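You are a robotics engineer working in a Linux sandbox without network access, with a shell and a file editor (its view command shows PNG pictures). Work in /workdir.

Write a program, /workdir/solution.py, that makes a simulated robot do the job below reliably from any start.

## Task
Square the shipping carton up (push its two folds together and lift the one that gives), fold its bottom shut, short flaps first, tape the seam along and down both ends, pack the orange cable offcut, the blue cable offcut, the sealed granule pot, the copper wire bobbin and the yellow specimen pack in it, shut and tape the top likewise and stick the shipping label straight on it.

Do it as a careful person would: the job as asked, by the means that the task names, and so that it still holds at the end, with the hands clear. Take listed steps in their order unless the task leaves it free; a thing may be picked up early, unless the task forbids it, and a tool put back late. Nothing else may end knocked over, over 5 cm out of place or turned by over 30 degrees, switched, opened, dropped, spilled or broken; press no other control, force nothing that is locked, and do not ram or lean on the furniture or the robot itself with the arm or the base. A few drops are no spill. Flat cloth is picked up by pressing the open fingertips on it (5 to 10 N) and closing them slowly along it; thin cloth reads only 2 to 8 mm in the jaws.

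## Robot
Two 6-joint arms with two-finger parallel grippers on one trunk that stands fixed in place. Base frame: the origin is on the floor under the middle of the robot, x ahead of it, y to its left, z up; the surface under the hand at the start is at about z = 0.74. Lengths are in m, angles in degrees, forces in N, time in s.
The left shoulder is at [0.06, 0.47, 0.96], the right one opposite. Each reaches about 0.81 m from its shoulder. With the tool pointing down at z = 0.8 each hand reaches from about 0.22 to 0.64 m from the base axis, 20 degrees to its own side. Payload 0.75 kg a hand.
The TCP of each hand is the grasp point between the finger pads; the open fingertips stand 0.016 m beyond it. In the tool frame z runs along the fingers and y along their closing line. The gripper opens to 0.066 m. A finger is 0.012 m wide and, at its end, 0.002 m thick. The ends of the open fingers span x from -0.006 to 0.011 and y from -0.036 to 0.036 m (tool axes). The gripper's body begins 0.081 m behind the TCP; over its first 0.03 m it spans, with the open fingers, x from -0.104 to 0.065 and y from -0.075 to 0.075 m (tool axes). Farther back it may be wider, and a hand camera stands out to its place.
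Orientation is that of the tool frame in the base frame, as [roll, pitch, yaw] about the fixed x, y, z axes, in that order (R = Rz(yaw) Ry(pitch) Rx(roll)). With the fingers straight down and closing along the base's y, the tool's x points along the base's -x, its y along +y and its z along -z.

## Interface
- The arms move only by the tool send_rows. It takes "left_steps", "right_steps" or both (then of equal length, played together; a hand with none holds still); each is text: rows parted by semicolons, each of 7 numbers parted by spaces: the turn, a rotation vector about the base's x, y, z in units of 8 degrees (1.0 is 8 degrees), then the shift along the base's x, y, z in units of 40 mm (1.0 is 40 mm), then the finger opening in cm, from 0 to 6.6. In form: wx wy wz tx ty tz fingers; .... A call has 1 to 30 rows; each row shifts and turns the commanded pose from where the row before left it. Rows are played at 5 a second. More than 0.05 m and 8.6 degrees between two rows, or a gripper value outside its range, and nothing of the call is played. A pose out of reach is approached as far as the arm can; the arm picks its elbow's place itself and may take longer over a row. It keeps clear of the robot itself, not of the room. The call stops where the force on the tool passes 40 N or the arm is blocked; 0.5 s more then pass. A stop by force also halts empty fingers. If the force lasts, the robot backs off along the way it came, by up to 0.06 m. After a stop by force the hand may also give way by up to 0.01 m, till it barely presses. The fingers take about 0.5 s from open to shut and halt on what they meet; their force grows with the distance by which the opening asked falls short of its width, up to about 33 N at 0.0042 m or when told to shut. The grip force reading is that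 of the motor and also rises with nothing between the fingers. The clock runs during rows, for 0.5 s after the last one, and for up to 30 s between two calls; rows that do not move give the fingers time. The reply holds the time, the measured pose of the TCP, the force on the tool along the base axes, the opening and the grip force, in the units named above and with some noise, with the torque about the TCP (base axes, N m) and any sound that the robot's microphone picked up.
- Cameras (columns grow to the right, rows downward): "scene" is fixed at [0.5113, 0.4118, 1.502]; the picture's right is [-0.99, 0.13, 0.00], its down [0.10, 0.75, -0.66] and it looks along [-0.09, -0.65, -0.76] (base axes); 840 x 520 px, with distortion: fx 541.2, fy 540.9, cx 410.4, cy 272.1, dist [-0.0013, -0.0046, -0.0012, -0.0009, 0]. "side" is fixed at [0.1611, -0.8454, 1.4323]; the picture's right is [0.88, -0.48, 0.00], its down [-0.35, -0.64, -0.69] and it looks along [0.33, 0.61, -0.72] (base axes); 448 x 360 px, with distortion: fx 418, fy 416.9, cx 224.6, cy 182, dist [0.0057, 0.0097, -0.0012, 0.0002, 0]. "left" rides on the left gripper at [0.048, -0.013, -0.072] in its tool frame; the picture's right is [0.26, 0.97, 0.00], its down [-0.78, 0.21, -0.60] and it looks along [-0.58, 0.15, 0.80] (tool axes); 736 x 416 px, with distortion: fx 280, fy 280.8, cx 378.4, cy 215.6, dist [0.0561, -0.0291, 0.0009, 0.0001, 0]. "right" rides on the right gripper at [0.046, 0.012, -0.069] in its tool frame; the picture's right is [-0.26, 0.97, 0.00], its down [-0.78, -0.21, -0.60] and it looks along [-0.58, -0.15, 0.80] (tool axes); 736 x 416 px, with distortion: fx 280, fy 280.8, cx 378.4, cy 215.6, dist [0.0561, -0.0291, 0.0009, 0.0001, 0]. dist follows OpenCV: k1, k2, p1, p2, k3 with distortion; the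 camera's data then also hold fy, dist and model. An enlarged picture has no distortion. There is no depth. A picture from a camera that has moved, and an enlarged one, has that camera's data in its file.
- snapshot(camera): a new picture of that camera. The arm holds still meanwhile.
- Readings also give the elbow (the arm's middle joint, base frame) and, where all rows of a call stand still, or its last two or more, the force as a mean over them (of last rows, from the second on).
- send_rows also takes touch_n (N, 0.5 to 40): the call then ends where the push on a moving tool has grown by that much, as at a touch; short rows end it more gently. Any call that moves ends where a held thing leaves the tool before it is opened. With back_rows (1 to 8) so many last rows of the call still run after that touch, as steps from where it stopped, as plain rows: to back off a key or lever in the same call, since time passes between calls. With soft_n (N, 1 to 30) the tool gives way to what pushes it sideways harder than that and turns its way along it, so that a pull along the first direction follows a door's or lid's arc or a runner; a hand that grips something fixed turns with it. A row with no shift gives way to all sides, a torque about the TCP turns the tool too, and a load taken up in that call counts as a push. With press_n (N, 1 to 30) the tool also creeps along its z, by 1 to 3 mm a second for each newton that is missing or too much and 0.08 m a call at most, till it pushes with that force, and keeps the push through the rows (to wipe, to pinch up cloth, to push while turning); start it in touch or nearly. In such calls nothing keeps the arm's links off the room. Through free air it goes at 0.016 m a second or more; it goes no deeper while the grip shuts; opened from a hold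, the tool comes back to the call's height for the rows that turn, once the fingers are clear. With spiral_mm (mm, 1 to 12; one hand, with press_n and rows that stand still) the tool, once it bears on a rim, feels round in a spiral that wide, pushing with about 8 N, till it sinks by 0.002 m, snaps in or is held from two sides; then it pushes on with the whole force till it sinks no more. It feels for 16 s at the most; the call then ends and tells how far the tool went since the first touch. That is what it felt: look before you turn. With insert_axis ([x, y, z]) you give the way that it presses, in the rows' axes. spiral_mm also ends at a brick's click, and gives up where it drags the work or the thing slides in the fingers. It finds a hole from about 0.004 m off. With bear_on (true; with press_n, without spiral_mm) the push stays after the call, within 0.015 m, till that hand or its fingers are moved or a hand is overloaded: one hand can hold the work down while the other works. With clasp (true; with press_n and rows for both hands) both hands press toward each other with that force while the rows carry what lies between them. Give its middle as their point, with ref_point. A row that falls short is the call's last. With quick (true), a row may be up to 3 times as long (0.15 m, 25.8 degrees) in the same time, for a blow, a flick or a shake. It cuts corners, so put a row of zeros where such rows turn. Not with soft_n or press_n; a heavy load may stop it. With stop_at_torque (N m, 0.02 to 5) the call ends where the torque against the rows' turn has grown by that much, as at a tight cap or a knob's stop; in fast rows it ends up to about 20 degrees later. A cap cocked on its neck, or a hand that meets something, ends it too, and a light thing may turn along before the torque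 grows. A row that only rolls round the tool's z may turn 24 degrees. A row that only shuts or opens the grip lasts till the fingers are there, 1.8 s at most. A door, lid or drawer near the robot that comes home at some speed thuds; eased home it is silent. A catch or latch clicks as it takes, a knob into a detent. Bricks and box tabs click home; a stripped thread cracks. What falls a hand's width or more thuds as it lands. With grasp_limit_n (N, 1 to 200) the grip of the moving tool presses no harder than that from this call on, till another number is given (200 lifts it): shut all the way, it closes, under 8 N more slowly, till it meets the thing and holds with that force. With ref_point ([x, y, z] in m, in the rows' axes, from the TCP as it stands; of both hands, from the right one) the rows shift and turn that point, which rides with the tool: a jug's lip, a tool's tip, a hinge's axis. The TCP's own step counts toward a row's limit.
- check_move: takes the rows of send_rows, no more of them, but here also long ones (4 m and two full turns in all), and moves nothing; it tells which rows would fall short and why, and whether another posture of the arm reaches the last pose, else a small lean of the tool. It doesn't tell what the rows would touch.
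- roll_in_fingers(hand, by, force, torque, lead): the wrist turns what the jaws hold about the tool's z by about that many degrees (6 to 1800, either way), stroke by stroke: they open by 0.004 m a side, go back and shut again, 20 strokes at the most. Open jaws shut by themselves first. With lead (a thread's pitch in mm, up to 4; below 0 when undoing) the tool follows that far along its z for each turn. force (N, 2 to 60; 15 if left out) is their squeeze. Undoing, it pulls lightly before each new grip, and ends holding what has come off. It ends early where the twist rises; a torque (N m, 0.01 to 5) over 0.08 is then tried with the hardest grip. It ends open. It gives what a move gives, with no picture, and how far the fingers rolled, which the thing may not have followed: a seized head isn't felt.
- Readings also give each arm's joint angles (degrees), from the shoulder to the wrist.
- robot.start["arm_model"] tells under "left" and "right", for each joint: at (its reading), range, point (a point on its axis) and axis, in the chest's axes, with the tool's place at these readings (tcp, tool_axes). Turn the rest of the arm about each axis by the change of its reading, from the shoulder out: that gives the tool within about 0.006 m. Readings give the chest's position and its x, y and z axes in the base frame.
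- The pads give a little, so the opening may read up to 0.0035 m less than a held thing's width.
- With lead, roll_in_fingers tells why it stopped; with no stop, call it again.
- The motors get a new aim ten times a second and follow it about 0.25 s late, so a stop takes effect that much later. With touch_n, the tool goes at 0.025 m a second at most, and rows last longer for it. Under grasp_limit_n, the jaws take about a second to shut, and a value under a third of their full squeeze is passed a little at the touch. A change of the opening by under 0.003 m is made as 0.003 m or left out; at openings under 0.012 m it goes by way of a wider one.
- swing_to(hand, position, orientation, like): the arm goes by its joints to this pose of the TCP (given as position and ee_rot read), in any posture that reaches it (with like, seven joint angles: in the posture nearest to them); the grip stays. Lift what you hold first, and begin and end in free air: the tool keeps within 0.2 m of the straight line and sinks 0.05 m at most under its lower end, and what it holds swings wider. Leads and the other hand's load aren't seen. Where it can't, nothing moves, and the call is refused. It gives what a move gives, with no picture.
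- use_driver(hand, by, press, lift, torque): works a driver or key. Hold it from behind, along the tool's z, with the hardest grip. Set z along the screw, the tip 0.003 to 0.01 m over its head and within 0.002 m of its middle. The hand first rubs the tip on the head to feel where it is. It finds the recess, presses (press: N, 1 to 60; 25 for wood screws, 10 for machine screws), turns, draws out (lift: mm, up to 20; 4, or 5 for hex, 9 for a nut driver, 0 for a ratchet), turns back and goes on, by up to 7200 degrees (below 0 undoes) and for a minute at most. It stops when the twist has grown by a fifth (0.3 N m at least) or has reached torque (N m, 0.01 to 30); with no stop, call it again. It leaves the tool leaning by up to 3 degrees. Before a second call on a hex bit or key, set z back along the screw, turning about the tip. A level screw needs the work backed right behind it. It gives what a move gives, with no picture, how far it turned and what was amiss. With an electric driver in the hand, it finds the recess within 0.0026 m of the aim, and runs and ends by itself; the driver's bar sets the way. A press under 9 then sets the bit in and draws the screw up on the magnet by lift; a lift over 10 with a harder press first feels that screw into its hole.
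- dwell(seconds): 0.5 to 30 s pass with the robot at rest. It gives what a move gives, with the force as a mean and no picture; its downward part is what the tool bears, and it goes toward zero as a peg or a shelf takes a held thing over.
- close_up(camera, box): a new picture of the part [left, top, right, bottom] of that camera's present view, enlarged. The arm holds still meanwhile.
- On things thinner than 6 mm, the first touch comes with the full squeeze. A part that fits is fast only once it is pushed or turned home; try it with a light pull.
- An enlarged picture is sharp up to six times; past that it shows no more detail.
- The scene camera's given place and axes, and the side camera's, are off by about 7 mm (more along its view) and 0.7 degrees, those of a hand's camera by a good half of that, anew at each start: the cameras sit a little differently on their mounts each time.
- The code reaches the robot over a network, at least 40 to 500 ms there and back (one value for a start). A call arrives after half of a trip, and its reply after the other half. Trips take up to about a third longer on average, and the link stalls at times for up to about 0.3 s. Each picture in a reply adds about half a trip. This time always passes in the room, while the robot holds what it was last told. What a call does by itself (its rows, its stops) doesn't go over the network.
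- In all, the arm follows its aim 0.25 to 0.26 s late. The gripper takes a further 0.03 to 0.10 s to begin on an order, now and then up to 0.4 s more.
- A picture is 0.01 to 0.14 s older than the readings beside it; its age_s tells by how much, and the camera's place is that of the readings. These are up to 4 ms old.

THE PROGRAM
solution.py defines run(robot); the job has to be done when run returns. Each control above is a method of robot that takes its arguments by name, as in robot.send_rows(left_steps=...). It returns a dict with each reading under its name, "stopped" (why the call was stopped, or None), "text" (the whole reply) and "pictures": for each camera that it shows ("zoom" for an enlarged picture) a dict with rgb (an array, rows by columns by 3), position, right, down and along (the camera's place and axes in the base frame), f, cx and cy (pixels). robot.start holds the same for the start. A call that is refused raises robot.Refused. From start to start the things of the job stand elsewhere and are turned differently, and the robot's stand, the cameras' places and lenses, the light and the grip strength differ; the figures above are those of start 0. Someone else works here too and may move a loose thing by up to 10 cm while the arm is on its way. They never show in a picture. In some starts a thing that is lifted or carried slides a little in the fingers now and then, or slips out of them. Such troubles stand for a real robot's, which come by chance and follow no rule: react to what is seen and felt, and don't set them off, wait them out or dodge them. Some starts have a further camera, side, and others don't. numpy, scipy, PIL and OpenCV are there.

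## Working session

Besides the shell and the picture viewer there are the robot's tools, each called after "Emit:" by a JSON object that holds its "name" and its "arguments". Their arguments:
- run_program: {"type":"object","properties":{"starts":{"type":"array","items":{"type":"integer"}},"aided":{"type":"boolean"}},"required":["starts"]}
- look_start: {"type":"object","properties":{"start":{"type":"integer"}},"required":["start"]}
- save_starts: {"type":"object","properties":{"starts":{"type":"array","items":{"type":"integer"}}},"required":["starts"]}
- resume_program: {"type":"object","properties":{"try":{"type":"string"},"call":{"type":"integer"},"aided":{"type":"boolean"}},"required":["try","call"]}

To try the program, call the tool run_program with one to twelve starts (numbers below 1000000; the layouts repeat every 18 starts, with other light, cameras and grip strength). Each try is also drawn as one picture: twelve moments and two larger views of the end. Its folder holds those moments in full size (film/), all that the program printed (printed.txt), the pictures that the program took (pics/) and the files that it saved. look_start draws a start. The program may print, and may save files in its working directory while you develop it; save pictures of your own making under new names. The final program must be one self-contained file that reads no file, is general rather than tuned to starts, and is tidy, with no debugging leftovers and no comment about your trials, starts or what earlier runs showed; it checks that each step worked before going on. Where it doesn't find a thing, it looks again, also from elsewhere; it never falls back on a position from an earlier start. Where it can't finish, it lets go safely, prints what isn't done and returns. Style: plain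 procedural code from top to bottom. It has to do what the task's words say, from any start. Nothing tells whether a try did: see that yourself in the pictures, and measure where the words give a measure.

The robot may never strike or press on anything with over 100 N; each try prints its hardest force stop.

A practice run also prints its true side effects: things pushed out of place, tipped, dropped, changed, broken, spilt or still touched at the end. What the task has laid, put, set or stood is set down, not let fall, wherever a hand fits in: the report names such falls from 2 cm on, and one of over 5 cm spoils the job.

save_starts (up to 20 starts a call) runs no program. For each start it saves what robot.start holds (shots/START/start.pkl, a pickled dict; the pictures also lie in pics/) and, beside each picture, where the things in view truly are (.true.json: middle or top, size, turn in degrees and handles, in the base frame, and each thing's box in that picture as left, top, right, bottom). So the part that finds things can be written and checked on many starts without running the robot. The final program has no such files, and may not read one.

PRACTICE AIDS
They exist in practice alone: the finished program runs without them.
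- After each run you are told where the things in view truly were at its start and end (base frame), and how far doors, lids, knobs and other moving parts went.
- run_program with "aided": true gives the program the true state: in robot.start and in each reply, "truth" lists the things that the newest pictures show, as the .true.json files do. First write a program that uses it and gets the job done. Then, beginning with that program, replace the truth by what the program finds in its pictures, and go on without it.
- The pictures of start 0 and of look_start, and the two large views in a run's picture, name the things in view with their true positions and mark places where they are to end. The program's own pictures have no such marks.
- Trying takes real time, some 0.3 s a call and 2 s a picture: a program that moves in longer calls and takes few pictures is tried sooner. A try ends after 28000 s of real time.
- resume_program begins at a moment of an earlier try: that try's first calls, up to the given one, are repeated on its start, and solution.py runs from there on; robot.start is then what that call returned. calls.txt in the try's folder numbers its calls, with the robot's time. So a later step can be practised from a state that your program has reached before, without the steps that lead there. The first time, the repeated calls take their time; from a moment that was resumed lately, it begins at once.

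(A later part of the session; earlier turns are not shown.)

```bash
cd /workdir && cat src/g_carton.py src/i_flaps.py src/j_tape.py
```

```text
# ---------------------------------------------------------------- the carton

HALF_LENGTH, HALF_WIDTH, HALF_HEIGHT, FLAP = 0.1235, 0.0885, 0.0505, 0.085
MIDDLE = {"lying": TABLE + HALF_WIDTH, "bottom up": TABLE + 0.136, "upright": TABLE + 0.0555}
# S["box"] holds x, y, the azimuth of its length, how far its walls are out of square, and how far its upper flaps are folded in:
# the short ones ahead and behind, the long ones on the left and on the right


def carton_parts(box, stance):
    """The corners of the carton's body and of its flaps."""
    x, y, az, skew = box[:4]
    along, across = X * HALF_LENGTH, heading(90 + skew) * HALF_WIDTH
    parts = [A([a * along + b * across + c * Z * HALF_HEIGHT for a, b, c in product((1, -1), repeat=3)])]
    for up, angles in ((Z, box[4:]), (-Z, [0] * 4 * (stance != "upright"))):
        for (out, side), angle in zip(((along, across), (-along, across), (across, along), (-across, along)), angles):
            tip = FLAP * (up * cos(angle) - unit(out) * sin(angle))
            parts.append(A([out + up * (HALF_HEIGHT + 0.002 * sin(angle)) + k * tip + j * (side - 0.003 * unit(side)) for k in (0, 1) for j in (1, -1)]))
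    return [frame(x, y, az, MIDDLE[stance])(part @ rot(X, 90 * (stance == "lying")).T) for part in parts]


def note_carton(box, stance=None):
    S["box"], S["stance"] = A(box, float), stance or S["stance"]
    body, *flaps = carton_parts(S["box"], S["stance"])
    faces = [body[[0, 1, 2, 3]], body[[4, 5, 6, 7]], body[[0, 1, 4, 5]], body[[2, 3, 6, 7]], *flaps]
    S["clouds"]["carton"] = np.concatenate([np.linspace(np.linspace(a, b, 16), np.linspace(c, d, 16), 16).reshape(-1, 3) for a, b, c, d in faces])
    S["clouds"].pop("flat", None)


def carton_axes():
    """The carton's middle on the floor, its azimuth, and the directions along it and across it."""
    x, y, az = S["box"][:3]
    return A([x, y, 0]), az, heading(az), heading(az + 90)


def best_fit(views, shape, guess, spread):
    """Fit a shape near a guess and, unless its outline agrees well, from other places up to 0.1 m off. None if none agrees."""
    best = (0.55, None)
    for dx, dy in sorted(product((0, 0.07, -0.07), repeat=2), key=np.linalg.norm):
        x, _, agree = fit(views, shape, guess + np.r_[dx, dy, np.zeros(len(guess) - 2)], spread, (36, 24, 16, 10, 6, 4, 3))
        best = max(best, (agree[:, 0].sum() / max(60, agree[:, 1].sum()), x), key=lambda tried: tried[0])
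        if best[0] > 0.75:
            break
    return best[1]


def sees_carton(hands=HANDS, loose=15):
    """Look at the carton and note its pose and how its flaps stand; they may be as many degrees from their noted angles as loose says."""
    def shape(x):
        """Its seeming size is fitted too, since the cameras' distance is not known exactly."""
        middle = at_height(x, MIDDLE[S["stance"]])
        return [("card", [middle + (part - middle) * x[8] for part in carton_parts(x[:8], S["stance"])])]

    spread = [0.03, 0.03, 10, 0.3 if S["stance"] == "upright" else 6, *[loose] * 4, 0.015]
    for turn, slope in ((0, 50), (25, 60), (-25, 40)):
        travel(**{h: vantage(h, S["clouds"]["carton"], {"left": -75, "right": 80}[h] + turn, slope) for h in hands})
        box = best_fit([look(h) for h in hands], shape, np.r_[S["box"], 0.98], spread)
        if box is not None:
            note_carton(box[:8])
            return True
    return False


def see_carton(hands=HANDS, loose=15):
    if not sees_carton(hands, loose):
        raise Failed("the carton was not found")


def see_flat():
    for turn, slope in ((0, 62), (25, 50), (-25, 70)):
        views = [look_from("right", *vantage("right", S["clouds"]["flat"], 20 + turn, slope))]
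        flat = best_fit(views, flat_shape, S["at"]["flat"], (0.03, 0.03, 10))
        if flat is not None:
            return note("flat", flat)
    raise Failed("the flat carton was not found")


# ---------------------------------------------------------------- holding it between both hands

STEEP_TILT, LOW_TILT, SPLAY = 40, 80, 30
OFF_MIDDLE = 0.023  # how far from the middle of its walls' height the carton is clasped to be turned over
SQUEEZE, CLASP_GAP = 0.006, 0.042  # how far into its wall each hand is sent at first, and how far its fingers are apart
LIGHT, FIRM = 0.01, 0.018  # how far the two hands together are to stay behind their aims, to slide the carton and to lift it
CLASP_FORCE = 15  # but they push no harder than this


def clasp_on(point, az, tilt, spin, clear=-SQUEEZE):
    """Waypoints that put the open fingertips of both hands at the carton's end walls, on either side of a point."""
    poses = {}
    for hand, inward, R in (("left", heading(az), tool(az, tilt, -spin)), ("right", -heading(az), tool(az + 180, max(tilt, LOW_TILT), spin))):
        poses[hand] = tip_at(point - inward * (HALF_LENGTH + clear), R, CLASP_GAP)
    return poses


def together(poses, **options):
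    """Play a list of waypoints for both hands."""
    return go(**{h: [both[h] for both in poses] for h in HANDS}, **options)


def carry(keys, firmness):
    """Clasp the carton at the first of some poses, each given as for clasp_on, carry it through the others and let go."""
    if travel(**clasp_on(*keys[0], 0.022)):
        raise Failed("the hands could not get to the carton's ends")
    settle(**clasp_on(*keys[0], 0.022))
    squeeze = SQUEEZE
    together([clasp_on(*keys[0])], step=0.005, hold=1)
    legs = [np.linspace(a, b, int(np.abs((b - a) / [0.012, 0.012, 0.012, 3, 4, 6]).max()) + 2)[1:] for a, b in zip(*[[np.r_[key] for key in keys[k:]] for k in (0, 1)])]
    path = np.concatenate([[np.r_[keys[0]]] * 2, *legs])
    for way in np.split(path, [1, 2, 3, *range(5, len(path) - 1, 6)]):
        behind = (lag("right") - lag("left")) @ heading(way[0][3])
        push = S["reply"]["right_contact_force"] @ heading(way[0][3])
        squeeze = np.clip(squeeze + min((firmness - behind) / 2.5, (CLASP_FORCE - push) / 5000), 0.002, firmness)
        for h in HANDS:
            straighten(h)
        if together([clasp_on(k[:3], *k[3:], -squeeze) for k in way]):
            drop = min(fingertips(h)[2] for h in HANDS) - keys[-1][0][2]
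            go(**{h: [shifted(h, -Z * drop)] for h in HANDS}, step=0.008)
            break
    apart_by = unit(at_height(fingertips("left") - fingertips("right"), 0)) * (squeeze + 0.025)
    go(left=[shifted("left", apart_by)], right=[shifted("right", -apart_by)], step=0.006)
    for h in HANDS:
        rebase(h)


# ---------------------------------------------------------------- the flaps

def carton_top():
    return MIDDLE[S["stance"]] + HALF_HEIGHT + 0.003


def bend_pair(out, hinge, facing, angles, seconds):
    """Bend two opposite flaps at once, hold them so that the creases take it, and ease them back. False if they jam on the way.

    The right hand takes the flap that lies toward out. Hinge is the hinges' distance from the middle and their depth below the top;
    facing gives a hand's orientation at a fold angle; angles are those to begin at, to bend to and to come back to."""
    middle, ways = at_height(S["box"], carton_top() - hinge[1]), {"left": -out, "right": out}
    first, last, back = angles

    def on_flaps(t):
        return {h: tip_at(middle + way * hinge[0] + rot(np.cross(way, Z), t) @ (0.064 * Z + 0.004 * way), facing(h, t), 0) for h, way in ways.items()}

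    def bend(a, b):
        return together([on_flaps(t) for t in np.linspace(a, b, int(abs(b - a) / 6) + 2)])

    if travel(**{h: (p + Z * 0.05, R, gap) for h, (p, R, gap) in on_flaps(first).items()}):
        return False
    together([on_flaps(first)], step=0.015)
    for a, b in zip(*[np.linspace(first, last, 9)[k:] for k in (0, 1)]):
        jammed = bend(a, b) or sum(lag(h) @ way for h, way in ways.items()) > 0.042
        if jammed:
            break
    else:
        wait(seconds)
    bend(b, first if jammed else back)
    go(**{h: [shifted(h, way * 0.02), shifted(h, way * 0.03 + Z * 0.08)] for h, way in ways.items()})
    return not jammed


def fold_short_flaps():
    """They spring back by two fifths, so they are bent far into the carton; the long flaps would jam on them else."""
    _, az, e, _ = carton_axes()

    def facing(hand, t):
        return tool(az, np.interp(t, (90, 140), (36, 23))) if hand == "left" else tool(az + 180, 18)

    bend_pair(e, (0.12, 0.006), facing, (min(S["box"][4:6]) - 22, 147, 70), 30)
    note_carton(np.r_[S["box"][:4], 88, 88, S["box"][6:]])
    see_carton()
    return min(S["box"][4:6]) > 70


def fold_long_flaps():
    _, az, _, n = carton_axes()

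    def facing(hand, _):
        return tool(-85, 48) if hand == "left" else tool(az + 127, 40)

    folded = bend_pair(-n, (0.0865, 0.002), facing, (min(S["box"][6:]) - 28, 98, 35), 5)
    note_carton(np.r_[S["box"][:6], [53 if folded else 8] * 2])
    see_carton()
    return min(S["box"][6:]) > 40


def shut_flaps():
    for _ in range(4):
        slide_to(work_place(), 0.04)
        if fold_short_flaps() and fold_long_flaps():
            return
    raise Failed("the flaps could not be folded shut")


# ---------------------------------------------------------------- the tape gun

GUN_GRIP, GUN_TILT = 0.052, 25  # where on its handle it is taken, and at what tilt
GUN_SWINGS = (47, 38, 28, 57)  # how far it may swing down in the fingers when it is lifted
SWINGING_GRIP = 15  # a grip so light that it swings as far as it can, which keeps the wrist bent all along the seam
FIRST_LEAN, LAST_LEAN = 61, -67  # of the gun on the two end walls


def gun_in_hand(x):
    """The gun's origin and axes in the tool frame, from how far it has swung and twisted, and slid along its three axes."""
    G = rot(Z, 180) @ rot(Y, x[0]) @ DOWN @ rot(Z, x[1])
    return A([0.002, 0, -0.009]) - G @ (A([GUN_GRIP - 0.004, 0, 0]) + x[2:5]), G


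def note_gun(x):
    S["gun"] = A(x, float)
    origin, G = gun_in_hand(S["gun"])
    S["load"]["right"] = origin + np.concatenate([filled(part, 0.025) for part in (HANDLE, ROLL, NOSE)]) @ G.T


def roller_at(p, forward, lean):
    """The waypoint that puts the gun's roller at p, its nose leaning that far from straight down toward the way it goes."""
    origin, G = gun_in_hand(S["gun"])
    nose, roll = forward * sin(lean) - Z * cos(lean), -forward * cos(lean) - Z * sin(lean)
    R = np.stack([nose, roll, np.cross(nose, roll)], 1) @ G.T
    return p - R @ (origin + G @ ROLLER), R


def gun_grip(place, tilt, spare):
    """The pose that grips the lying gun; a little askew where the wrist would else have less than that leeway there and just above."""
    p = at_height(frame(*place)(X * GUN_GRIP), TABLE + 0.021)
    return p, max((tool(place[2] + turn, tilt, 180) for turn in (0, 3, -3, 6, -6, 9, -9)),
                  key=lambda R: min(spare, *(leeway("right", p + Z * up, R) for up in (0, 0.02, 0.04, 0.07))))


def has_gun():
    return "right" in S["load"] and 0.015 < opening("right") < 0.027


def take_gun():
    for _ in range(4):
        S["load"].pop("right", None)
        note(GUN, S["at"][GUN])
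        if not seek(GUN, [look_from("right", *vantage("right", S["clouds"][GUN], S["at"][GUN][2], 70))]):
            search(GUN)
        S.setdefault("gun home", S["at"][GUN])
        p, R = gun_grip(S["at"][GUN], GUN_TILT, 0.004)
        travel(right=(p - 0.05 * R[:, 2], R, 0.045))
        settle(right=(p - 0.05 * R[:, 2], R))
        if not touch("right", 0.05 * R[:, 2], 12):
            grip("right", 0, hold=6, grasp_limit_n=SWINGING_GRIP)
            move("right", shifted("right", Z * 0.1, R @ rot(Y, 10)), step=0.006, turn=1)
            move("right", shifted("right", Z * 0.08), step=0.012, hold=2)
            grip("right", 0, grasp_limit_n=200)
            note_gun([GUN_SWINGS[0], 0, 0, 0, 0])
            if has_gun():
                return S["clouds"].pop(GUN)
        let_go("right", 0.045)
    raise Failed("the tape gun could not be taken")


def put_gun_down(place):
    """Nose first, so that it swings level in the fingers as it comes down. If it has slipped out, it is fetched again."""
    for _ in range(3):
        if not has_gun():
            take_gun()
        p, R = gun_grip(place, np.clip(S["gun"][0] - 3, 20, 33), 0.014)
        travel(right=(p + Z * 0.1, R))
        if has_gun():
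            if move("right", (p + Z * 0.002,), step=0.006, hold=2):
                move("right", (p + Z * 0.002, R), step=0.003, turn=1)
            let_go("right", 0.045)
            return note(GUN, place)
    raise Failed("the tape gun could not be put down")


def sees_gun():
    """Hold the gun over the seam and measure, looking along the seam, how it hangs in the fingers."""
    centre, az, e, _ = carton_axes()
    travel(right=roller_at(at_height(centre, carton_top() + 0.1) + e * 0.03, -e, 0))

    def shape(x):
        (p, R), (origin, G) = pose("right"), gun_in_hand(x)
        return [("tape", [p + (origin + part @ G.T) @ R.T for part in (ROLL, BAND)])]

    whole = pose("right")[0] + S["load"]["right"] @ pose("right")[1].T
    for turn, slope in ((0, 15), (15, 30), (-15, 25)):
        view = look_from("left", *vantage("left", whole, az + turn, slope))
        fits = [fit([view], shape, (swing, 0, 0, 0, 0), (8, 0.7, 0.006, 0.002, 0.008), (30, 20, 12, 8, 5, 3)) for swing in GUN_SWINGS]
        x, _, agree = max(fits, key=lambda tried: tried[2][0, 0])
        if has_gun() and agree[0, 0] > max(14, 0.25 * agree[0, 1]):
            note_gun(x)
            return True
    return False


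def tape_seam():
    """Run the tape up the far end, along the seam and down the near end, while the left hand holds the flaps and the carton."""
    centre, az, e, n = carton_axes()
    top, wall = at_height(centre, carton_top()), HALF_LENGTH + ROLLER_RADIUS

    def roller(along, up, lean, press=0, aside=0):
        """A waypoint for the roller; press is in newtons, downward."""
        p = top + e * along + Z * up + n * aside
        return roller_at(p - press * give("right", p) * (1.3 * Z + 0.3 * n), -e, lean)

    def roll(*points, step=0.004, aside=0):
        move("right", *(roller(*point, aside=aside) for point in points), step=step, turn=3, hold=1)

    def holding(p, press):
        return p - Z * (0.002 + press * give("left", p))

    def hold_down(p, R, gap):
        travel(left=tip_at(p + Z * 0.075, R, gap))
        move("left", tip_at(holding(p, 15), R), step=0.006, hold=1)

    def tape_wall(side, lean, ups, asides):
        """Push the roller on an end wall, deeper and farther aside until the tape is heard to unroll, and roll it through these heights."""
        for aside, depth in product(asides, (-0.004, 0.008, 0.013, 0.018, 0.023)):
            S["heard"] = ""
            roll((side * (wall - depth), ups[0], lean), step=0.003, aside=aside)
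            if "rip" in S["heard"]:
                break
        roll(*((side * (wall - max(depth, 0.004) - 0.005), up, lean) for up in ups[1:]), step=0.003, aside=aside)

    travel(right=roller(wall + 0.02, -0.04, FIRST_LEAN))
    settle(right=roller(wall + 0.02, -0.04, FIRST_LEAN))
    hold_down(top, tool(az, 48), OPEN)
    tape_wall(1, FIRST_LEAN, (-0.04, -0.046, 0.02), (0, -0.011, 0.011))
    move("left", tip_at(holding(top - 0.07 * e, 11), tool(az, 48)), step=0.008)
    roll((wall, 0.04, 50), (0.104, 0.035, 0), step=0.008)
    settle(right=roller(0.104, 0.035, 0))
    roll((0.104, ROLLER_RADIUS, 0, 14))
    roll((0.04, ROLLER_RADIUS, 0, 14))
    move("left", shifted("left", Z * 0.07), shifted("left", Z * 0.1 + n * 0.16))
    roll((-0.04, ROLLER_RADIUS, 0, 14), (-0.118, ROLLER_RADIUS, -5, 14))
    roll((-0.125, 0.03, -10), (-wall - 0.014, 0.015, LAST_LEAN), step=0.008)
    hold_down(top - 0.035 * e + 0.025 * n, tool(az - 47, 48), 0)
    roll((-wall - 0.014, -0.016, LAST_LEAN))
    tape_wall(-1, LAST_LEAN, (-0.016, -0.052), (0.005, 0.016, -0.006))
    roll((-wall - 0.03, -0.044, -50), (-wall - 0.04, 0.08, -25), step=0.008)
    move("left", shifted("left", Z * 0.07), shifted("left", Z * 0.1 + n * 0.16))
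    note_carton(np.r_[S["box"][:4], 90, 90, 90, 90])


def shows_tape(hand, *lines):
    """Look from a hand's end of the carton whether tape, which is of a stronger colour than the card beside it, lies all along these lines."""
    _, az, _, n = carton_axes()
    view, shares = look_from(hand, *vantage(hand, np.concatenate(lines), az + 180 * (hand == "right"), 35)), []
    for line in lines:
        pixels = project(view, line + np.multiply.outer((0, 0.05, -0.05), n)[:, None])
        middle, *beside = sample(np.float32(view["strength"]), pixels)
        shares.append(np.mean((middle > np.median(beside) + 0.15) | ~in_sight(view, pixels)[0]))
    return min(shares) > 0.9


def is_taped(down=0.034):
    """Whether tape lies all along the seam and that far down both ends."""
    centre, _, e, _ = carton_axes()
    top = at_height(centre, carton_top() - 0.004)
    return all(shows_tape(hand, np.linspace(top, top + out * 0.112, 12), top + out * HALF_LENGTH - np.outer(np.linspace(0.014, down, 5), Z))
               for hand, out in (("left", -e), ("right", e)))


def is_taped_below():
    centre, _, e, _ = carton_axes()
    return any(shows_tape(hand, centre + out * HALF_LENGTH + np.outer(TABLE + np.linspace(0.018, 0.034, 5), Z)) for hand, out in (("left", -e), ("right", e)))


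def tape_up():
    for down in (0.048, 0.034, 0.034, 0.034):
        slide_to(work_place(), 0.04)
        take_gun()
        if sees_gun():
            tape_seam()
        put_gun_down(S["gun home"])
        see_carton(loose=20)
        if is_taped(down):
            return
    raise Failed("the tape does not lie all along the seam and down both ends")
```

```bash
cd /workdir && cat src/k_pack.py src/l_label.py; cat b.sh g.sh
```

```text
# ---------------------------------------------------------------- packing

FLOOR = TABLE + 0.006
# where each item goes: along the carton, across it and above its floor, and the hand's tilt and lean;
# the two tall ones stand on each other in the middle, clear of the short flaps
PACKING = {ORANGE: (-0.024, 0.047, 0, 0, 23), BLUE: (-0.024, -0.047, 0, 0, -23), POT: (0.002, 0, -0.003, 0, 0),
           BOBBIN: (0.002, 0, 0.037, 0, 0), PACK: (-0.071, 0, 0, -13, 0)}


def way_in(name, aside):
    """Waypoints over the carton, just above its flaps, between them, and with the held item in its place; the hand enters in the middle."""
    centre, az, e, n = carton_axes()
    along, across, up, tilt, lean = PACKING[name]
    entering, placing = tool(az, 1.5 * tilt), rot(e, lean) @ tool(az, tilt)
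    p = holding_at(name, centre + e * along + n * aside, entering, FLOOR)
    end = holding_at(name, centre + e * along + n * across, placing, FLOOR + up)
    return (p + Z * 0.21, entering), (p + Z * (0.135 + up / 2), entering), (p + Z * (0.055 + up / 3), entering), (end + Z * 0.014, placing)


def put_in(name):
    """Lower the item that the right hand holds into the carton and let go; true if it got there."""
    for aside in (0, -0.006, 0.006, -0.012, 0.012):
        travel(right=way_in(name, aside)[0])
        see_carton(["left"], 5)
        over, above, between, low = way_in(name, aside)
        if not has("right", name):
            break
        move("right", over, above, step=0.015)
        settle(right=above)
        for point in (between, low):
            move("right", point, step=0.008, turn=3)
            if pose("right")[0][2] > point[0][2] + 0.009:
                break
        else:
            touch("right", -Z * 0.015, 12)
            there = has("right", name)
            let_go("right", item_gap(name), Z * 0.045)
            move("right", above, over, step=0.02)
            return there
        move("right", between, over, step=0.02)
    if has("right", name):
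        raise Failed("the %s would not go into the carton" % name)
    let_go("right", OPEN, Z * 0.02)
    return False


def pack(name):
    """The left hand passes an item to the right one, which reaches into the carton."""
    tilts = [PACKING[name][3]]
    for _ in range(8):
        R = next(holds("right", name, S["at"][name], obstacles(name), tilts), None)
        if R is None:
            travel(right=REST["right"])
            hand_over(name, "left", "right", tilts)
            continue
        travel(left=REST["left"])
        if take("right", name, R):
            if put_in(name):
                return S["packed"].append(name)
            search(name)
    raise Failed("the %s could not be packed" % name)


# ---------------------------------------------------------------- the label

PINCH, LABEL_TILT = A([-0.045, 0.016, 0]), 82  # where on its free end it is pinched, from the side
BESIDE_SEAM = 0.041


def pinching(place, z, way, gap):
    """The waypoint at which the left hand pinches a label at this place and height; way is the hand's turn against it, and its roll."""
    return tip_at(frame(*place, z)(PINCH), tool(place[2] + way[0], LABEL_TILT, way[1]), gap)


def label_place():
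    centre, az, e, n = carton_axes()
    return np.r_[(centre - 0.02 * e + BESIDE_SEAM * n)[:2], az]


def held_label(x, way):
    """The three parts of the pinched label in the tool frame, from how far it has slid and turned there, and how far it droops."""
    p, R, _ = pinching(np.zeros(3), 0, way, 0)
    level = R.T @ tool(way[0], 90, way[1])
    corner, parts = frame(*x[:3], 0)(-X * LABEL[0] / 2 - PINCH), []
    for droop in (0, x[3], x[3] + x[4]):
        piece = block((0, LABEL[0] / 3), (-LABEL[1] / 2, LABEL[1] / 2), (0,)) @ (rot(Z, x[2]) @ rot(Y, droop)).T + corner
        corner = piece[2:].mean(0)
        parts.append(piece @ R @ level + TIP * Z)
    return parts


def take_label():
    """Pinch the label's free end, peel it off the feeder and hold it over the carton. Gives the way it is held and how it lies in the fingers."""
    for _ in range(4):
        travel(right=REST["right"])
        if not seek("label", [look_from("left", *vantage("left", S["clouds"]["label"], None, 60))]):
            search("label")
        place, goal, cloud = S["at"]["label"], label_place(), obstacles("label")
        way = max(product((-55, -45, -63, -35), (90, -90)), key=lambda way: min(0.012, margin(
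            [("left", pinching(at, z, way, 0.024)) for at, z in ((place, LABEL[2]), (goal, carton_top() + 0.03))], cloud)))
        p, R, gap = pinching(place, LABEL[2] + 0.002, way, 0.024)
        if travel(left=(p - 0.04 * R[:, 2], R, gap)):
            continue
        settle(left=(p - 0.04 * R[:, 2], R))
        move("left", (p,), step=0.008, hold=1)
        grip("left", 0, hold=4)
        move("left", *((p + Z * up - heading(place[2]) * back,) for up, back in ((0.012, 0.003), (0.027, 0.011), (0.047, 0.03), (0.1, 0.05))), step=0.006)
        hanging = A([0, 0, 0, 30, 15])
        S["load"]["left"] = np.concatenate(held_label(hanging, way))
        travel(left=pinching(goal, carton_top() + 0.075, way, 0))
        p, R = pose("left")
        for turn, slope in ((0, 70), (-40, 60), (30, 55)):
            view = look_from("right", *vantage("right", p + S["load"]["left"] @ R.T, goal[2] + 150 + turn, slope))
            x, _, agree = fit([view], lambda x: [("white", [p + part @ R.T for part in held_label(x, way)])], hanging, (0.006, 0.006, 8, 10, 10), (24, 16, 10, 6, 4, 3))
            if agree[0, 0] > max(20, 0.45 * agree[0, 1]):
                return way, x
        del S["load"]["left"]
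        if not seek("label", [look_from("right", *vantage("right", S["clouds"]["label"], None, 60))]):
            return way, hanging
    raise Failed("the label could not be peeled off the feeder")


def stick_label():
    """Lay the label beside the seam, far end first, and press it down all over."""
    way, held = take_label()
    goal, top, e = label_place(), carton_top() - 0.004, heading(S["box"][2])
    hand_at = np.r_[(frame(*goal)(PINCH) - rot(Z, goal[2] - held[2]) @ (PINCH + np.r_[held[:2], 0]))[:2], goal[2] - held[2]]

    def lowered(along, up, gap=0):
        return pinching(hand_at + along * e, top + up, way, gap)

    def pressing(along, press, gap=0.052):
        p = at_height(goal, top) + along * e
        return tip_at(p + Z * (-press * give("right", p) if press else 0.014), tool(goal[2] + 180, 20), gap)

    def dab(*alongs, gap=0.052):
        move("right", *(pressing(along, press, gap) for along in alongs for press in (0, 9, 9, 9, 0)), step=0.007)

    settle(left=lowered(0.018, 0.075)[:2])
    move("left", lowered(0.016, 0.05), lowered(0.008, 0.033), lowered(0, 0.015), step=0.004, hold=1)
    p, R, gap = pressing(0.044, 0)
    travel(right=(p + Z * 0.04, R, gap))
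    dab(0.044, 0.028)
    move("right", pressing(0.006, 0), pressing(0.006, 9), step=0.007, hold=2)
    move("left", lowered(0, 0.02, 0.012), hold=3)
    move("left", shifted("left", -0.05 * S["aim"]["left"][1][:, 2]), step=0.005)
    let_go("left")
    dab(0.006, -0.012, -0.03, -0.046)
    dab(-0.046, -0.02, 0.01, 0.04, gap=0.02)
    move("right", shifted("right", Z * 0.08))


def check_label():
    see_carton(loose=1)
    goal, top = label_place(), carton_top() - 0.004
    sheet = block(*A(LABEL[:2])[:, None] * [-0.5, 0.5], (0,))
    for hand, az in (("right", 80), ("left", -75), ("right", 40)):
        view = look_from(hand, *vantage(hand, frame(*goal, top)(sheet), az, 65))
        place = refine([view], lambda x: [("white", [frame(*x, top)(sheet)])], goal)
        if place is not None and abs(place[2] - goal[2]) < 6:
            return
    raise Failed("the label does not lie straight on the carton")
#!/bin/bash
# build an experiment: b.sh files...
cd /workdir; cat src/[a-z]_*.py src/dev.py "$@" > solution.py; python3 -m py_compile solution.py
#!/bin/bash
for d in /workdir/runs/$1_*; do echo "== $(basename $d)"; grep "STOP\|FAILED\|NO TAPE\|NOT SEEN\|JAM\|NOT IN\|HELD\|  L \|CRASH\|searched\|drew\|~" $d/log.txt | cut -c1-170; done
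```

```bash
cd /workdir && cat src/[a-z]_*.py > solution.py && python3 -m py_compile solution.py && python3 -m pyflakes solution.py; cp solution.py /tmp/solution_118.py; rm -rf /tmp/src_118; cp -r src /tmp/src_118; wc solution.py
```

```text
 1923 12553 92167 solution.py
python3.13: No module named pyflakes
```

Emit:
{"name": "run_program", "arguments": {"starts": [229,221,225,227,230,231,232,233,226,228,222,220]}}

```text
start 229: the program ran to its end; ended at 1415 s after 558 calls; force stops 0; side effects: none; picture: runs/118_start229/film.png
truly, at the start (base frame, m): shipping carton middle [0.252, -0.233, 0.742], turned -84.0 degrees; orange cable offcut middle [0.283, -0.049, 0.754], turned 163.0 degrees; shipping carton inside top [0.208, -0.237, 0.828], turned -84.0 degrees; blue cable offcut middle [0.274, 0.023, 0.752], turned -3.0 degrees; sealed granule pot middle [0.345, 0.084, 0.76], turned -93.0 degrees; copper wire bobbin middle [0.372, 0.156, 0.758], turned 124.0 degrees; yellow specimen pack middle [0.521, 0.168, 0.754], turned 126.0 degrees; shipping label middle [0.481, 0.005, 0.815], turned -105.0 degrees; leaflet middle [0.601, -0.331, 0.873], turned -88.0 degrees; shipping carton back top flap middle [0.362, -0.393, 0.752], turned to 0.0 degrees (shut 90.0, open 0.0); label feeder middle [0.506, -0.001, 0.777], turned -105.0 degrees; shipping carton right top flap middle [0.362, -0.428, 0.745], turned to -0.0 degrees (shut 90.0, open 0.0); shipping carton back wall middle [0.269, -0.402, 0.752], turned to 178.0 degrees (shut 90.0, open 0.0); shipping carton front top flap middle [0.346, -0.224, 0.742], turned to 0.0 degrees (shut 90.0, open 0.0); shipping carton left top flap middle [0.338, -0.189, 0.749], turned to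 0.0 degrees (shut 90.0, open 0.0); shipping carton left wall middle [0.249, -0.198, 0.749], turned to 2.0 degrees (shut 90.0, open 0.0)
truly, at the end (base frame, m): shipping carton middle [0.398, -0.141, 0.792], turned -61.0 degrees; orange cable offcut middle [0.351, -0.14, 0.761], turned 120.0 degrees; shipping carton inside top [0.322, -0.182, 0.748], turned -61.0 degrees; blue cable offcut middle [0.266, -0.186, 0.759], turned -61.0 degrees; sealed granule pot middle [0.322, -0.188, 0.763], turned 148.0 degrees; copper wire bobbin middle [0.319, -0.187, 0.801], turned -6.0 degrees; yellow specimen pack middle [0.285, -0.122, 0.761], turned 30.0 degrees; shipping label middle [0.347, -0.142, 0.845], turned -152.0 degrees; red tape gun middle [0.402, -0.666, 0.769], turned -11.0 degrees; shipping carton right top flap middle [0.359, -0.252, 0.838], turned to 91.0 degrees (shut 90.0, open 0.0); shipping carton right wall middle [0.38, -0.29, 0.792], turned to 89.3 degrees (shut 90.0, open 0.0); shipping carton back top flap middle [0.284, -0.205, 0.843], turned to 89.9 degrees (shut 90.0, open 0.0); shipping carton back wall middle [0.246, -0.225, 0.792], turned to 90.7 degrees (shut 90.0, open 0.0)
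truly, parts that move: shipping carton back top flap turns from 90 (shut) to 0 (open) degrees: 0 at the start, -5.7 to 90.4 on the way, 89.9 at the end; shipping carton right top flap turns from 90 (shut) to 0 (open) degrees: -0 at the start, -28.5 to 149.3 on the way, 91 at the end; shipping carton back wall turns from 90 (shut) to 0 (open) degrees: 178 at the start, 45 to 178 on the way, 90.7 at the end; shipping carton front top flap turns from 90 (shut) to 0 (open) degrees: 0 at the start, -2.9 to 90.4 on the way, 90.3 at the end; shipping carton left top flap turns from 90 (shut) to 0 (open) degrees: 0 at the start, -27.2 to 137 on the way, 90.6 at the end; shipping carton left wall turns from 90 (shut) to 0 (open) degrees: 2 at the start, 2 to 135 on the way, 89.3 at the end; shipping carton back bottom flap turns from 90 (shut) to 0 (open) degrees: 0 at the start, 0 to 90.3 on the way, 90 at the end; shipping carton front bottom flap turns from 90 (shut) to 0 (open) degrees: 0 at the start, 0 to 90.3 on the way, 90 at the end
The carton is packed, taped and labelled.

start 221: the program ran to its end; ended at 584 s after 219 calls; force stops 0; side effects: none; picture: runs/118_start221/film.png
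truly, at the start (base frame, m): shipping carton middle [0.432, -0.089, 0.742], turned -94.0 degrees; orange cable offcut middle [0.364, 0.096, 0.754], turned -3.0 degrees; shipping carton inside top [0.388, -0.086, 0.828], turned -94.0 degrees; blue cable offcut middle [0.255, 0.135, 0.752], turned -87.0 degrees; sealed granule pot middle [0.334, 0.379, 0.76], turned -25.0 degrees; copper wire bobbin middle [0.379, 0.257, 0.758], turned -136.0 degrees; yellow specimen pack middle [0.446, 0.182, 0.754], turned 84.0 degrees; shipping label middle [0.559, 0.157, 0.815], turned -98.0 degrees; shipping carton left bottom flap middle [0.345, -0.048, 0.749], turned to 0.0 degrees (shut 90.0, open 0.0); shipping carton front bottom flap middle [0.339, -0.082, 0.742], turned to 0.0 degrees (shut 90.0, open 0.0); label feeder middle [0.585, 0.154, 0.777], turned -98.0 degrees; shipping carton left wall middle [0.435, -0.054, 0.749], turned to 2.0 degrees (shut 90.0, open 0.0); shipping carton back bottom flap middle [0.326, -0.252, 0.752], turned to 0.0 degrees (shut 90.0, open 0.0); shipping carton back wall middle [0.42, -0.259, 0.752], turned to 178.0 degrees (shut 90.0, open 0.0); shipping carton right bottom flap middle [0.327, -0.287, 0.745], turned to -0.0 degrees (shut 90.0, open 0.0); shipping carton left top flap middle [0.525, -0.061, 0.749], turned to 0.0 degrees (shut 90.0, open 0.0)
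truly, at the end (base frame, m): shipping carton middle [0.287, -0.213, 0.876], turned -47.0 degrees; orange cable offcut middle [0.308, 0.248, 0.754], turned 87.0 degrees; shipping carton inside top [0.351, -0.153, 0.921], turned -47.0 degrees; blue cable offcut middle [0.453, 0.261, 0.768], turned -87.0 degrees; sealed granule pot middle [0.334, 0.379, 0.76], turned -25.0 degrees; copper wire bobbin middle [0.379, 0.257, 0.758], turned -136.0 degrees; yellow specimen pack middle [0.446, 0.182, 0.754], turned 84.0 degrees; shipping label middle [0.559, 0.157, 0.815], turned -98.0 degrees; shipping carton right bottom flap middle [0.405, -0.211, 0.923], turned to 90.2 degrees (shut 90.0, open 0.0); shipping carton front bottom flap middle [0.319, -0.183, 0.927], turned to 90.2 degrees (shut 90.0, open 0.0); shipping carton right wall middle [0.434, -0.242, 0.876], turned to 90.0 degrees (shut 90.0, open 0.0); red tape gun middle [0.499, -0.484, 0.769], turned 8.0 degrees; shipping carton left wall middle [0.268, -0.064, 0.876], turned to 90.0 degrees (shut 90.0, open 0.0); shipping carton left bottom flap middle [0.297, -0.096, 0.923], turned to 90.2 degrees (shut 90.0, open 0.0); shipping carton front top flap middle [0.288, -0.212, 0.783], turned to 0.3 degrees (shut 90.0, open 0.0)
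truly, parts that move: shipping carton left bottom flap turns from 90 (shut) to 0 (open) degrees: 0 at the start, -27.9 to 144.2 on the way, 90.2 at the end; shipping carton front bottom flap turns from 90 (shut) to 0 (open) degrees: 0 at the start, 0 to 90.3 on the way, 90.2 at the end; shipping carton left wall turns from 90 (shut) to 0 (open) degrees: 2 at the start, 2 to 135 on the way, 90 at the end; shipping carton back bottom flap turns from 90 (shut) to 0 (open) degrees: 0 at the start, 0 to 90.3 on the way, 90.3 at the end; shipping carton back wall turns from 90 (shut) to 0 (open) degrees: 178 at the start, 45 to 178 on the way, 90 at the end; shipping carton right bottom flap turns from 90 (shut) to 0 (open) degrees: -0 at the start, -32.4 to 147 on the way, 90.2 at the end; shipping carton left top flap turns from 90 (shut) to 0 (open) degrees: 0 at the start, 0 to 0 on the way, -0 at the end; shipping carton right wall turns from 90 (shut) to 0 (open) degrees: 2 at the start, 2 to 135 on the way, 90 at the end
Stopped, since the yellow specimen pack is out of reach. Not done: stand it upright, pack the five things, fold its top shut, tape its top, label it.

start 225: the program ran to its end; ended at 1476 s after 643 calls; force stops 0; side effects: none; picture: runs/118_start225/film.png
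truly, at the start (base frame, m): shipping carton middle [0.42, -0.266, 0.742], turned -82.0 degrees; orange cable offcut middle [0.316, -0.094, 0.754], turned 11.0 degrees; shipping carton inside top [0.376, -0.272, 0.828], turned -82.0 degrees; blue cable offcut middle [0.381, 0.009, 0.752], turned -168.0 degrees; sealed granule pot middle [0.254, 0.07, 0.76], turned 144.0 degrees; copper wire bobbin middle [0.339, 0.16, 0.758], turned -112.0 degrees; yellow specimen pack middle [0.46, 0.145, 0.754], turned -30.0 degrees; shipping label middle [0.531, -0.001, 0.815], turned -116.0 degrees; shipping carton left bottom flap middle [0.326, -0.243, 0.749], turned to 0.0 degrees (shut 90.0, open 0.0); label feeder middle [0.555, -0.012, 0.777], turned -116.0 degrees; shipping carton left wall middle [0.416, -0.231, 0.749], turned to 2.0 degrees (shut 90.0, open 0.0); shipping carton front bottom flap middle [0.327, -0.279, 0.742], turned to 0.0 degrees (shut 90.0, open 0.0); shipping carton left top flap middle [0.505, -0.219, 0.749], turned to 0.0 degrees (shut 90.0, open 0.0); shipping carton front top flap middle [0.513, -0.254, 0.742], turned to 0.0 degrees (shut 90.0, open 0.0); shipping carton back bottom flap middle [0.35, -0.447, 0.752], turned to 0.0 degrees (shut 90.0, open 0.0); shipping carton back wall middle [0.443, -0.435, 0.752], turned to 178.0 degrees (shut 90.0, open 0.0)
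truly, at the end (base frame, m): shipping carton middle [0.408, -0.096, 0.792], turned -48.0 degrees; orange cable offcut middle [0.364, -0.105, 0.761], turned 133.0 degrees; shipping carton inside top [0.343, -0.154, 0.748], turned -48.0 degrees; blue cable offcut middle [0.291, -0.17, 0.759], turned 132.0 degrees; sealed granule pot middle [0.347, -0.161, 0.763], turned 29.0 degrees; copper wire bobbin middle [0.342, -0.161, 0.801], turned 166.0 degrees; yellow specimen pack middle [0.294, -0.104, 0.761], turned -137.0 degrees; shipping label middle [0.355, -0.108, 0.845], turned -138.0 degrees; red tape gun middle [0.434, -0.671, 0.769], turned -13.0 degrees; shipping carton right top flap middle [0.396, -0.213, 0.838], turned to 91.3 degrees (shut 90.0, open 0.0); shipping carton back top flap middle [0.312, -0.184, 0.843], turned to 89.9 degrees (shut 90.0, open 0.0); shipping carton back wall middle [0.28, -0.213, 0.792], turned to 90.6 degrees (shut 90.0, open 0.0)
truly, parts that move: shipping carton left bottom flap turns from 90 (shut) to 0 (open) degrees: 0 at the start, -28.2 to 144.4 on the way, 89.7 at the end; shipping carton left wall turns from 90 (shut) to 0 (open) degrees: 2 at the start, 2 to 135 on the way, 89.4 at the end; shipping carton front bottom flap turns from 90 (shut) to 0 (open) degrees: 0 at the start, 0 to 90.3 on the way, 90 at the end; shipping carton left top flap turns from 90 (shut) to 0 (open) degrees: 0 at the start, -28 to 137 on the way, 90.9 at the end; shipping carton front top flap turns from 90 (shut) to 0 (open) degrees: 0 at the start, -0.9 to 90.4 on the way, 90.4 at the end; shipping carton back bottom flap turns from 90 (shut) to 0 (open) degrees: 0 at the start, 0 to 90.3 on the way, 90 at the end; shipping carton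 back wall turns from 90 (shut) to 0 (open) degrees: 178 at the start, 45 to 178 on the way, 90.6 at the end; shipping carton right bottom flap turns from 90 (shut) to 0 (open) degrees: -0 at the start, -33.2 to 148.4 on the way, 89.7 at the end
The carton is packed, taped and labelled.

start 227: the program ran to its end; ended at 1330 s after 570 calls; force stops 0; side effects: none; picture: runs/118_start227/film.png
truly, at the start (base frame, m): shipping carton middle [0.416, -0.225, 0.742], turned -86.0 degrees; orange cable offcut middle [0.327, -0.038, 0.754], turned 175.0 degrees; shipping carton inside top [0.372, -0.228, 0.828], turned -86.0 degrees; blue cable offcut middle [0.324, 0.02, 0.752], turned -4.0 degrees; sealed granule pot middle [0.553, 0.209, 0.76], turned 15.0 degrees; copper wire bobbin middle [0.291, 0.143, 0.758], turned -104.0 degrees; yellow specimen pack middle [0.388, 0.102, 0.754], turned 77.0 degrees; shipping label middle [0.502, 0.06, 0.815], turned -113.0 degrees; shipping carton left bottom flap middle [0.324, -0.197, 0.749], turned to 0.0 degrees (shut 90.0, open 0.0); shipping carton left wall middle [0.414, -0.19, 0.749], turned to 2.0 degrees (shut 90.0, open 0.0); shipping carton front bottom flap middle [0.323, -0.232, 0.742], turned to 0.0 degrees (shut 90.0, open 0.0); shipping carton left top flap middle [0.503, -0.183, 0.749], turned to 0.0 degrees (shut 90.0, open 0.0); shipping carton front top flap middle [0.51, -0.218, 0.742], turned to 0.0 degrees (shut 90.0, open 0.0); label feeder middle [0.526, 0.05, 0.777], turned -113.0 degrees; shipping carton back wall middle [0.429, -0.394, 0.752], turned to 178.0 degrees (shut 90.0, open 0.0); shipping carton back bottom flap middle [0.335, -0.402, 0.752], turned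 to 0.0 degrees (shut 90.0, open 0.0)
truly, at the end (base frame, m): shipping carton middle [0.417, -0.104, 0.792], turned -49.0 degrees; orange cable offcut middle [0.371, -0.11, 0.761], turned -49.0 degrees; shipping carton inside top [0.352, -0.16, 0.748], turned -49.0 degrees; blue cable offcut middle [0.293, -0.177, 0.759], turned 133.0 degrees; sealed granule pot middle [0.35, -0.164, 0.763], turned -97.0 degrees; copper wire bobbin middle [0.353, -0.164, 0.801], turned 145.0 degrees; yellow specimen pack middle [0.299, -0.112, 0.761], turned 43.0 degrees; shipping label middle [0.363, -0.115, 0.845], turned -142.0 degrees; red tape gun middle [0.432, -0.653, 0.769], turned 28.0 degrees; shipping carton right top flap middle [0.404, -0.221, 0.839], turned to 90.3 degrees (shut 90.0, open 0.0); shipping carton back top flap middle [0.32, -0.191, 0.843], turned to 90.2 degrees (shut 90.0, open 0.0); shipping carton back wall middle [0.288, -0.219, 0.792], turned to 90.8 degrees (shut 90.0, open 0.0); shipping carton right wall middle [0.432, -0.253, 0.792], turned to 89.2 degrees (shut 90.0, open 0.0)
truly, parts that move: shipping carton left bottom flap turns from 90 (shut) to 0 (open) degrees: 0 at the start, -27.7 to 145 on the way, 89.7 at the end; shipping carton left wall turns from 90 (shut) to 0 (open) degrees: 2 at the start, 2 to 135 on the way, 89.2 at the end; shipping carton front bottom flap turns from 90 (shut) to 0 (open) degrees: 0 at the start, 0 to 90.3 on the way, 90 at the end; shipping carton left top flap turns from 90 (shut) to 0 (open) degrees: 0 at the start, -27.3 to 137 on the way, 90 at the end; shipping carton front top flap turns from 90 (shut) to 0 (open) degrees: 0 at the start, -3.6 to 90.3 on the way, 90.3 at the end; shipping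 carton back wall turns from 90 (shut) to 0 (open) degrees: 178 at the start, 45 to 178 on the way, 90.8 at the end; shipping carton back bottom flap turns from 90 (shut) to 0 (open) degrees: 0 at the start, 0 to 90.3 on the way, 90 at the end; shipping carton back top flap turns from 90 (shut) to 0 (open) degrees: 0 at the start, -3.7 to 90.3 on the way, 90.2 at the end
The carton is packed, taped and labelled.

start 230: the program ran to its end; ended at 1453 s after 589 calls; force stops 1, the hardest at 40 N; side effects: none; picture: runs/118_start230/film.png
truly, at the start (base frame, m): shipping carton middle [0.44, -0.215, 0.742], turned -90.0 degrees; orange cable offcut middle [0.375, -0.04, 0.754], turned 0.0 degrees; shipping carton inside top [0.395, -0.215, 0.828], turned -90.0 degrees; blue cable offcut middle [0.375, 0.02, 0.752], turned 0.0 degrees; sealed granule pot middle [0.378, 0.122, 0.76], turned 159.0 degrees; copper wire bobbin middle [0.504, 0.208, 0.758], turned 161.0 degrees; yellow specimen pack middle [0.51, 0.115, 0.754], turned -90.0 degrees; shipping label middle [0.56, 0.0, 0.815], turned -90.0 degrees; shipping carton left bottom flap middle [0.35, -0.18, 0.749], turned to 0.0 degrees (shut 90.0, open 0.0); shipping carton front bottom flap middle [0.346, -0.215, 0.742], turned to 0.0 degrees (shut 90.0, open 0.0); shipping carton left wall middle [0.44, -0.18, 0.749], turned to 2.0 degrees (shut 90.0, open 0.0); shipping carton left top flap middle [0.53, -0.18, 0.749], turned to 0.0 degrees (shut 90.0, open 0.0); shipping carton back bottom flap middle [0.346, -0.385, 0.752], turned to 0.0 degrees (shut 90.0, open 0.0); shipping carton front top flap middle [0.534, -0.215, 0.742], turned to 0.0 degrees (shut 90.0, open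 0.0); shipping carton back wall middle [0.44, -0.385, 0.752], turned to 178.0 degrees (shut 90.0, open 0.0); shipping carton right bottom flap middle [0.35, -0.42, 0.745], turned to -0.0 degrees (shut 90.0, open 0.0)
truly, at the end (base frame, m): shipping carton middle [0.356, 0.039, 0.792], turned -86.0 degrees; orange cable offcut middle [0.315, 0.061, 0.761], turned -85.0 degrees; shipping carton inside top [0.27, 0.033, 0.748], turned -86.0 degrees; blue cable offcut middle [0.214, 0.051, 0.759], turned -84.0 degrees; sealed granule pot middle [0.269, 0.026, 0.763], turned 12.0 degrees; copper wire bobbin middle [0.271, 0.027, 0.801], turned 17.0 degrees; yellow specimen pack middle [0.257, 0.101, 0.761], turned -175.0 degrees; shipping label middle [0.56, 0.0, 0.815], turned -90.0 degrees; shipping carton left top flap middle [0.265, 0.111, 0.841], turned to 87.9 degrees (shut 90.0, open 0.0); shipping carton left wall middle [0.262, 0.154, 0.792], turned to 89.4 degrees (shut 90.0, open 0.0); shipping carton front top flap middle [0.322, 0.037, 0.869], turned to 53.2 degrees (shut 90.0, open 0.0); shipping carton back top flap middle [0.218, 0.029, 0.869], turned to 53.4 degrees (shut 90.0, open 0.0); shipping carton left bottom flap middle [0.265, 0.111, 0.745], turned to 89.7 degrees (shut 90.0, open 0.0); shipping carton back wall middle [0.183, 0.026, 0.792], turned to 90.6 degrees (shut 90.0, open 0.0); shipping carton right top flap middle [0.274, -0.046, 0.839], turned to 90.2 degrees (shut 90.0, open 0.0); shipping carton front bottom flap middle [0.313, 0.036, 0.742], turned to 90.0 degrees (shut 90.0, open 0.0)
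truly, parts that move: shipping carton left bottom flap turns from 90 (shut) to 0 (open) degrees: 0 at the start, -28.3 to 144.2 on the way, 89.7 at the end; shipping carton front bottom flap turns from 90 (shut) to 0 (open) degrees: 0 at the start, 0 to 90.3 on the way, 90 at the end; shipping carton left wall turns from 90 (shut) to 0 (open) degrees: 2 at the start, 2 to 135 on the way, 89.4 at the end; shipping carton left top flap turns from 90 (shut) to 0 (open) degrees: 0 at the start, -26.2 to 137 on the way, 87.9 at the end; shipping carton back bottom flap turns from 90 (shut) to 0 (open) degrees: 0 at the start, 0 to 90.3 on the way, 90 at the end; shipping carton front top flap turns from 90 (shut) to 0 (open) degrees: 0 at the start, -3.6 to 90.3 on the way, 53.2 at the end; shipping carton back wall turns from 90 (shut) to 0 (open) degrees: 178 at the start, 45 to 178 on the way, 90.6 at the end; shipping carton right bottom flap turns from 90 (shut) to 0 (open) degrees: -0 at the start, -34.5 to 148.8 on the way, 89.7 at the end
Stopped, since the carton was not found. Not done: tape its top, label it.

start 231: the program ran to its end; ended at 1399 s after 617 calls; force stops 0; side effects: none; picture: runs/118_start231/film.png
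truly, at the start (base frame, m): shipping carton middle [0.36, -0.29, 0.742], turned -74.0 degrees; orange cable offcut middle [0.427, -0.047, 0.754], turned 128.0 degrees; shipping carton inside top [0.317, -0.302, 0.828], turned -74.0 degrees; blue cable offcut middle [0.447, 0.18, 0.752], turned 139.0 degrees; sealed granule pot middle [0.41, 0.07, 0.76], turned -81.0 degrees; copper wire bobbin middle [0.314, 0.13, 0.758], turned 86.0 degrees; yellow specimen pack middle [0.528, 0.076, 0.754], turned -81.0 degrees; shipping label middle [0.604, -0.094, 0.815], turned -70.0 degrees; shipping carton left top flap middle [0.436, -0.231, 0.749], turned to 0.0 degrees (shut 90.0, open 0.0); shipping carton left wall middle [0.35, -0.256, 0.749], turned to 2.0 degrees (shut 90.0, open 0.0); shipping carton front top flap middle [0.45, -0.263, 0.742], turned to 0.0 degrees (shut 90.0, open 0.0); shipping carton left bottom flap middle [0.263, -0.281, 0.749], turned to 0.0 degrees (shut 90.0, open 0.0); shipping carton front bottom flap middle [0.27, -0.316, 0.742], turned to 0.0 degrees (shut 90.0, open 0.0); shipping carton back top flap middle [0.498, -0.426, 0.752], turned to 0.0 degrees (shut 90.0, open 0.0); shipping carton back wall middle [0.408, -0.453, 0.752], turned to 178.0 degrees (shut 90.0, open 0.0); shipping carton right top flap middle [0.504, -0.461, 0.745], turned to -0.0 degrees (shut 90.0, open 0.0)
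truly, at the end (base frame, m): shipping carton middle [0.43, -0.095, 0.792], turned -49.0 degrees; orange cable offcut middle [0.383, -0.1, 0.761], turned 133.0 degrees; blue cable offcut middle [0.307, -0.168, 0.759], turned 130.0 degrees; sealed granule pot middle [0.361, -0.157, 0.763], turned 172.0 degrees; copper wire bobbin middle [0.366, -0.156, 0.801], turned 6.0 degrees; yellow specimen pack middle [0.314, -0.101, 0.761], turned 42.0 degrees; shipping label middle [0.377, -0.106, 0.845], turned -141.0 degrees; shipping carton right top flap middle [0.417, -0.212, 0.839], turned to 90.3 degrees (shut 90.0, open 0.0); shipping carton back top flap middle [0.333, -0.182, 0.843], turned to 89.9 degrees (shut 90.0, open 0.0)
truly, parts that move: shipping carton left top flap turns from 90 (shut) to 0 (open) degrees: 0 at the start, -28.5 to 137 on the way, 90.1 at the end; shipping carton left wall turns from 90 (shut) to 0 (open) degrees: 2 at the start, 2 to 135 on the way, 89.7 at the end; shipping carton front top flap turns from 90 (shut) to 0 (open) degrees: 0 at the start, -0.9 to 90.3 on the way, 90.3 at the end; shipping carton left bottom flap turns from 90 (shut) to 0 (open) degrees: 0 at the start, -27.8 to 143.4 on the way, 89.7 at the end; shipping carton front bottom flap turns from 90 (shut) to 0 (open) degrees: 0 at the start, 0 to 90.3 on the way, 90 at the end; shipping carton back top flap turns from 90 (shut) to 0 (open) degrees: 0 at the start, -2.5 to 90.3 on the way, 89.9 at the end; shipping carton back wall turns from 90 (shut) to 0 (open) degrees: 178 at the start, 45 to 178 on the way, 90.3 at the end; shipping carton right top flap turns from 90 (shut) to 0 (open) degrees: -0 at the start, -31.2 to 145.7 on the way, 90.3 at the end
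The carton is packed, taped and labelled.

start 232: the program ran to its end; ended at 1504 s after 604 calls; force stops 0; side effects: none; picture: runs/118_start232/film.png
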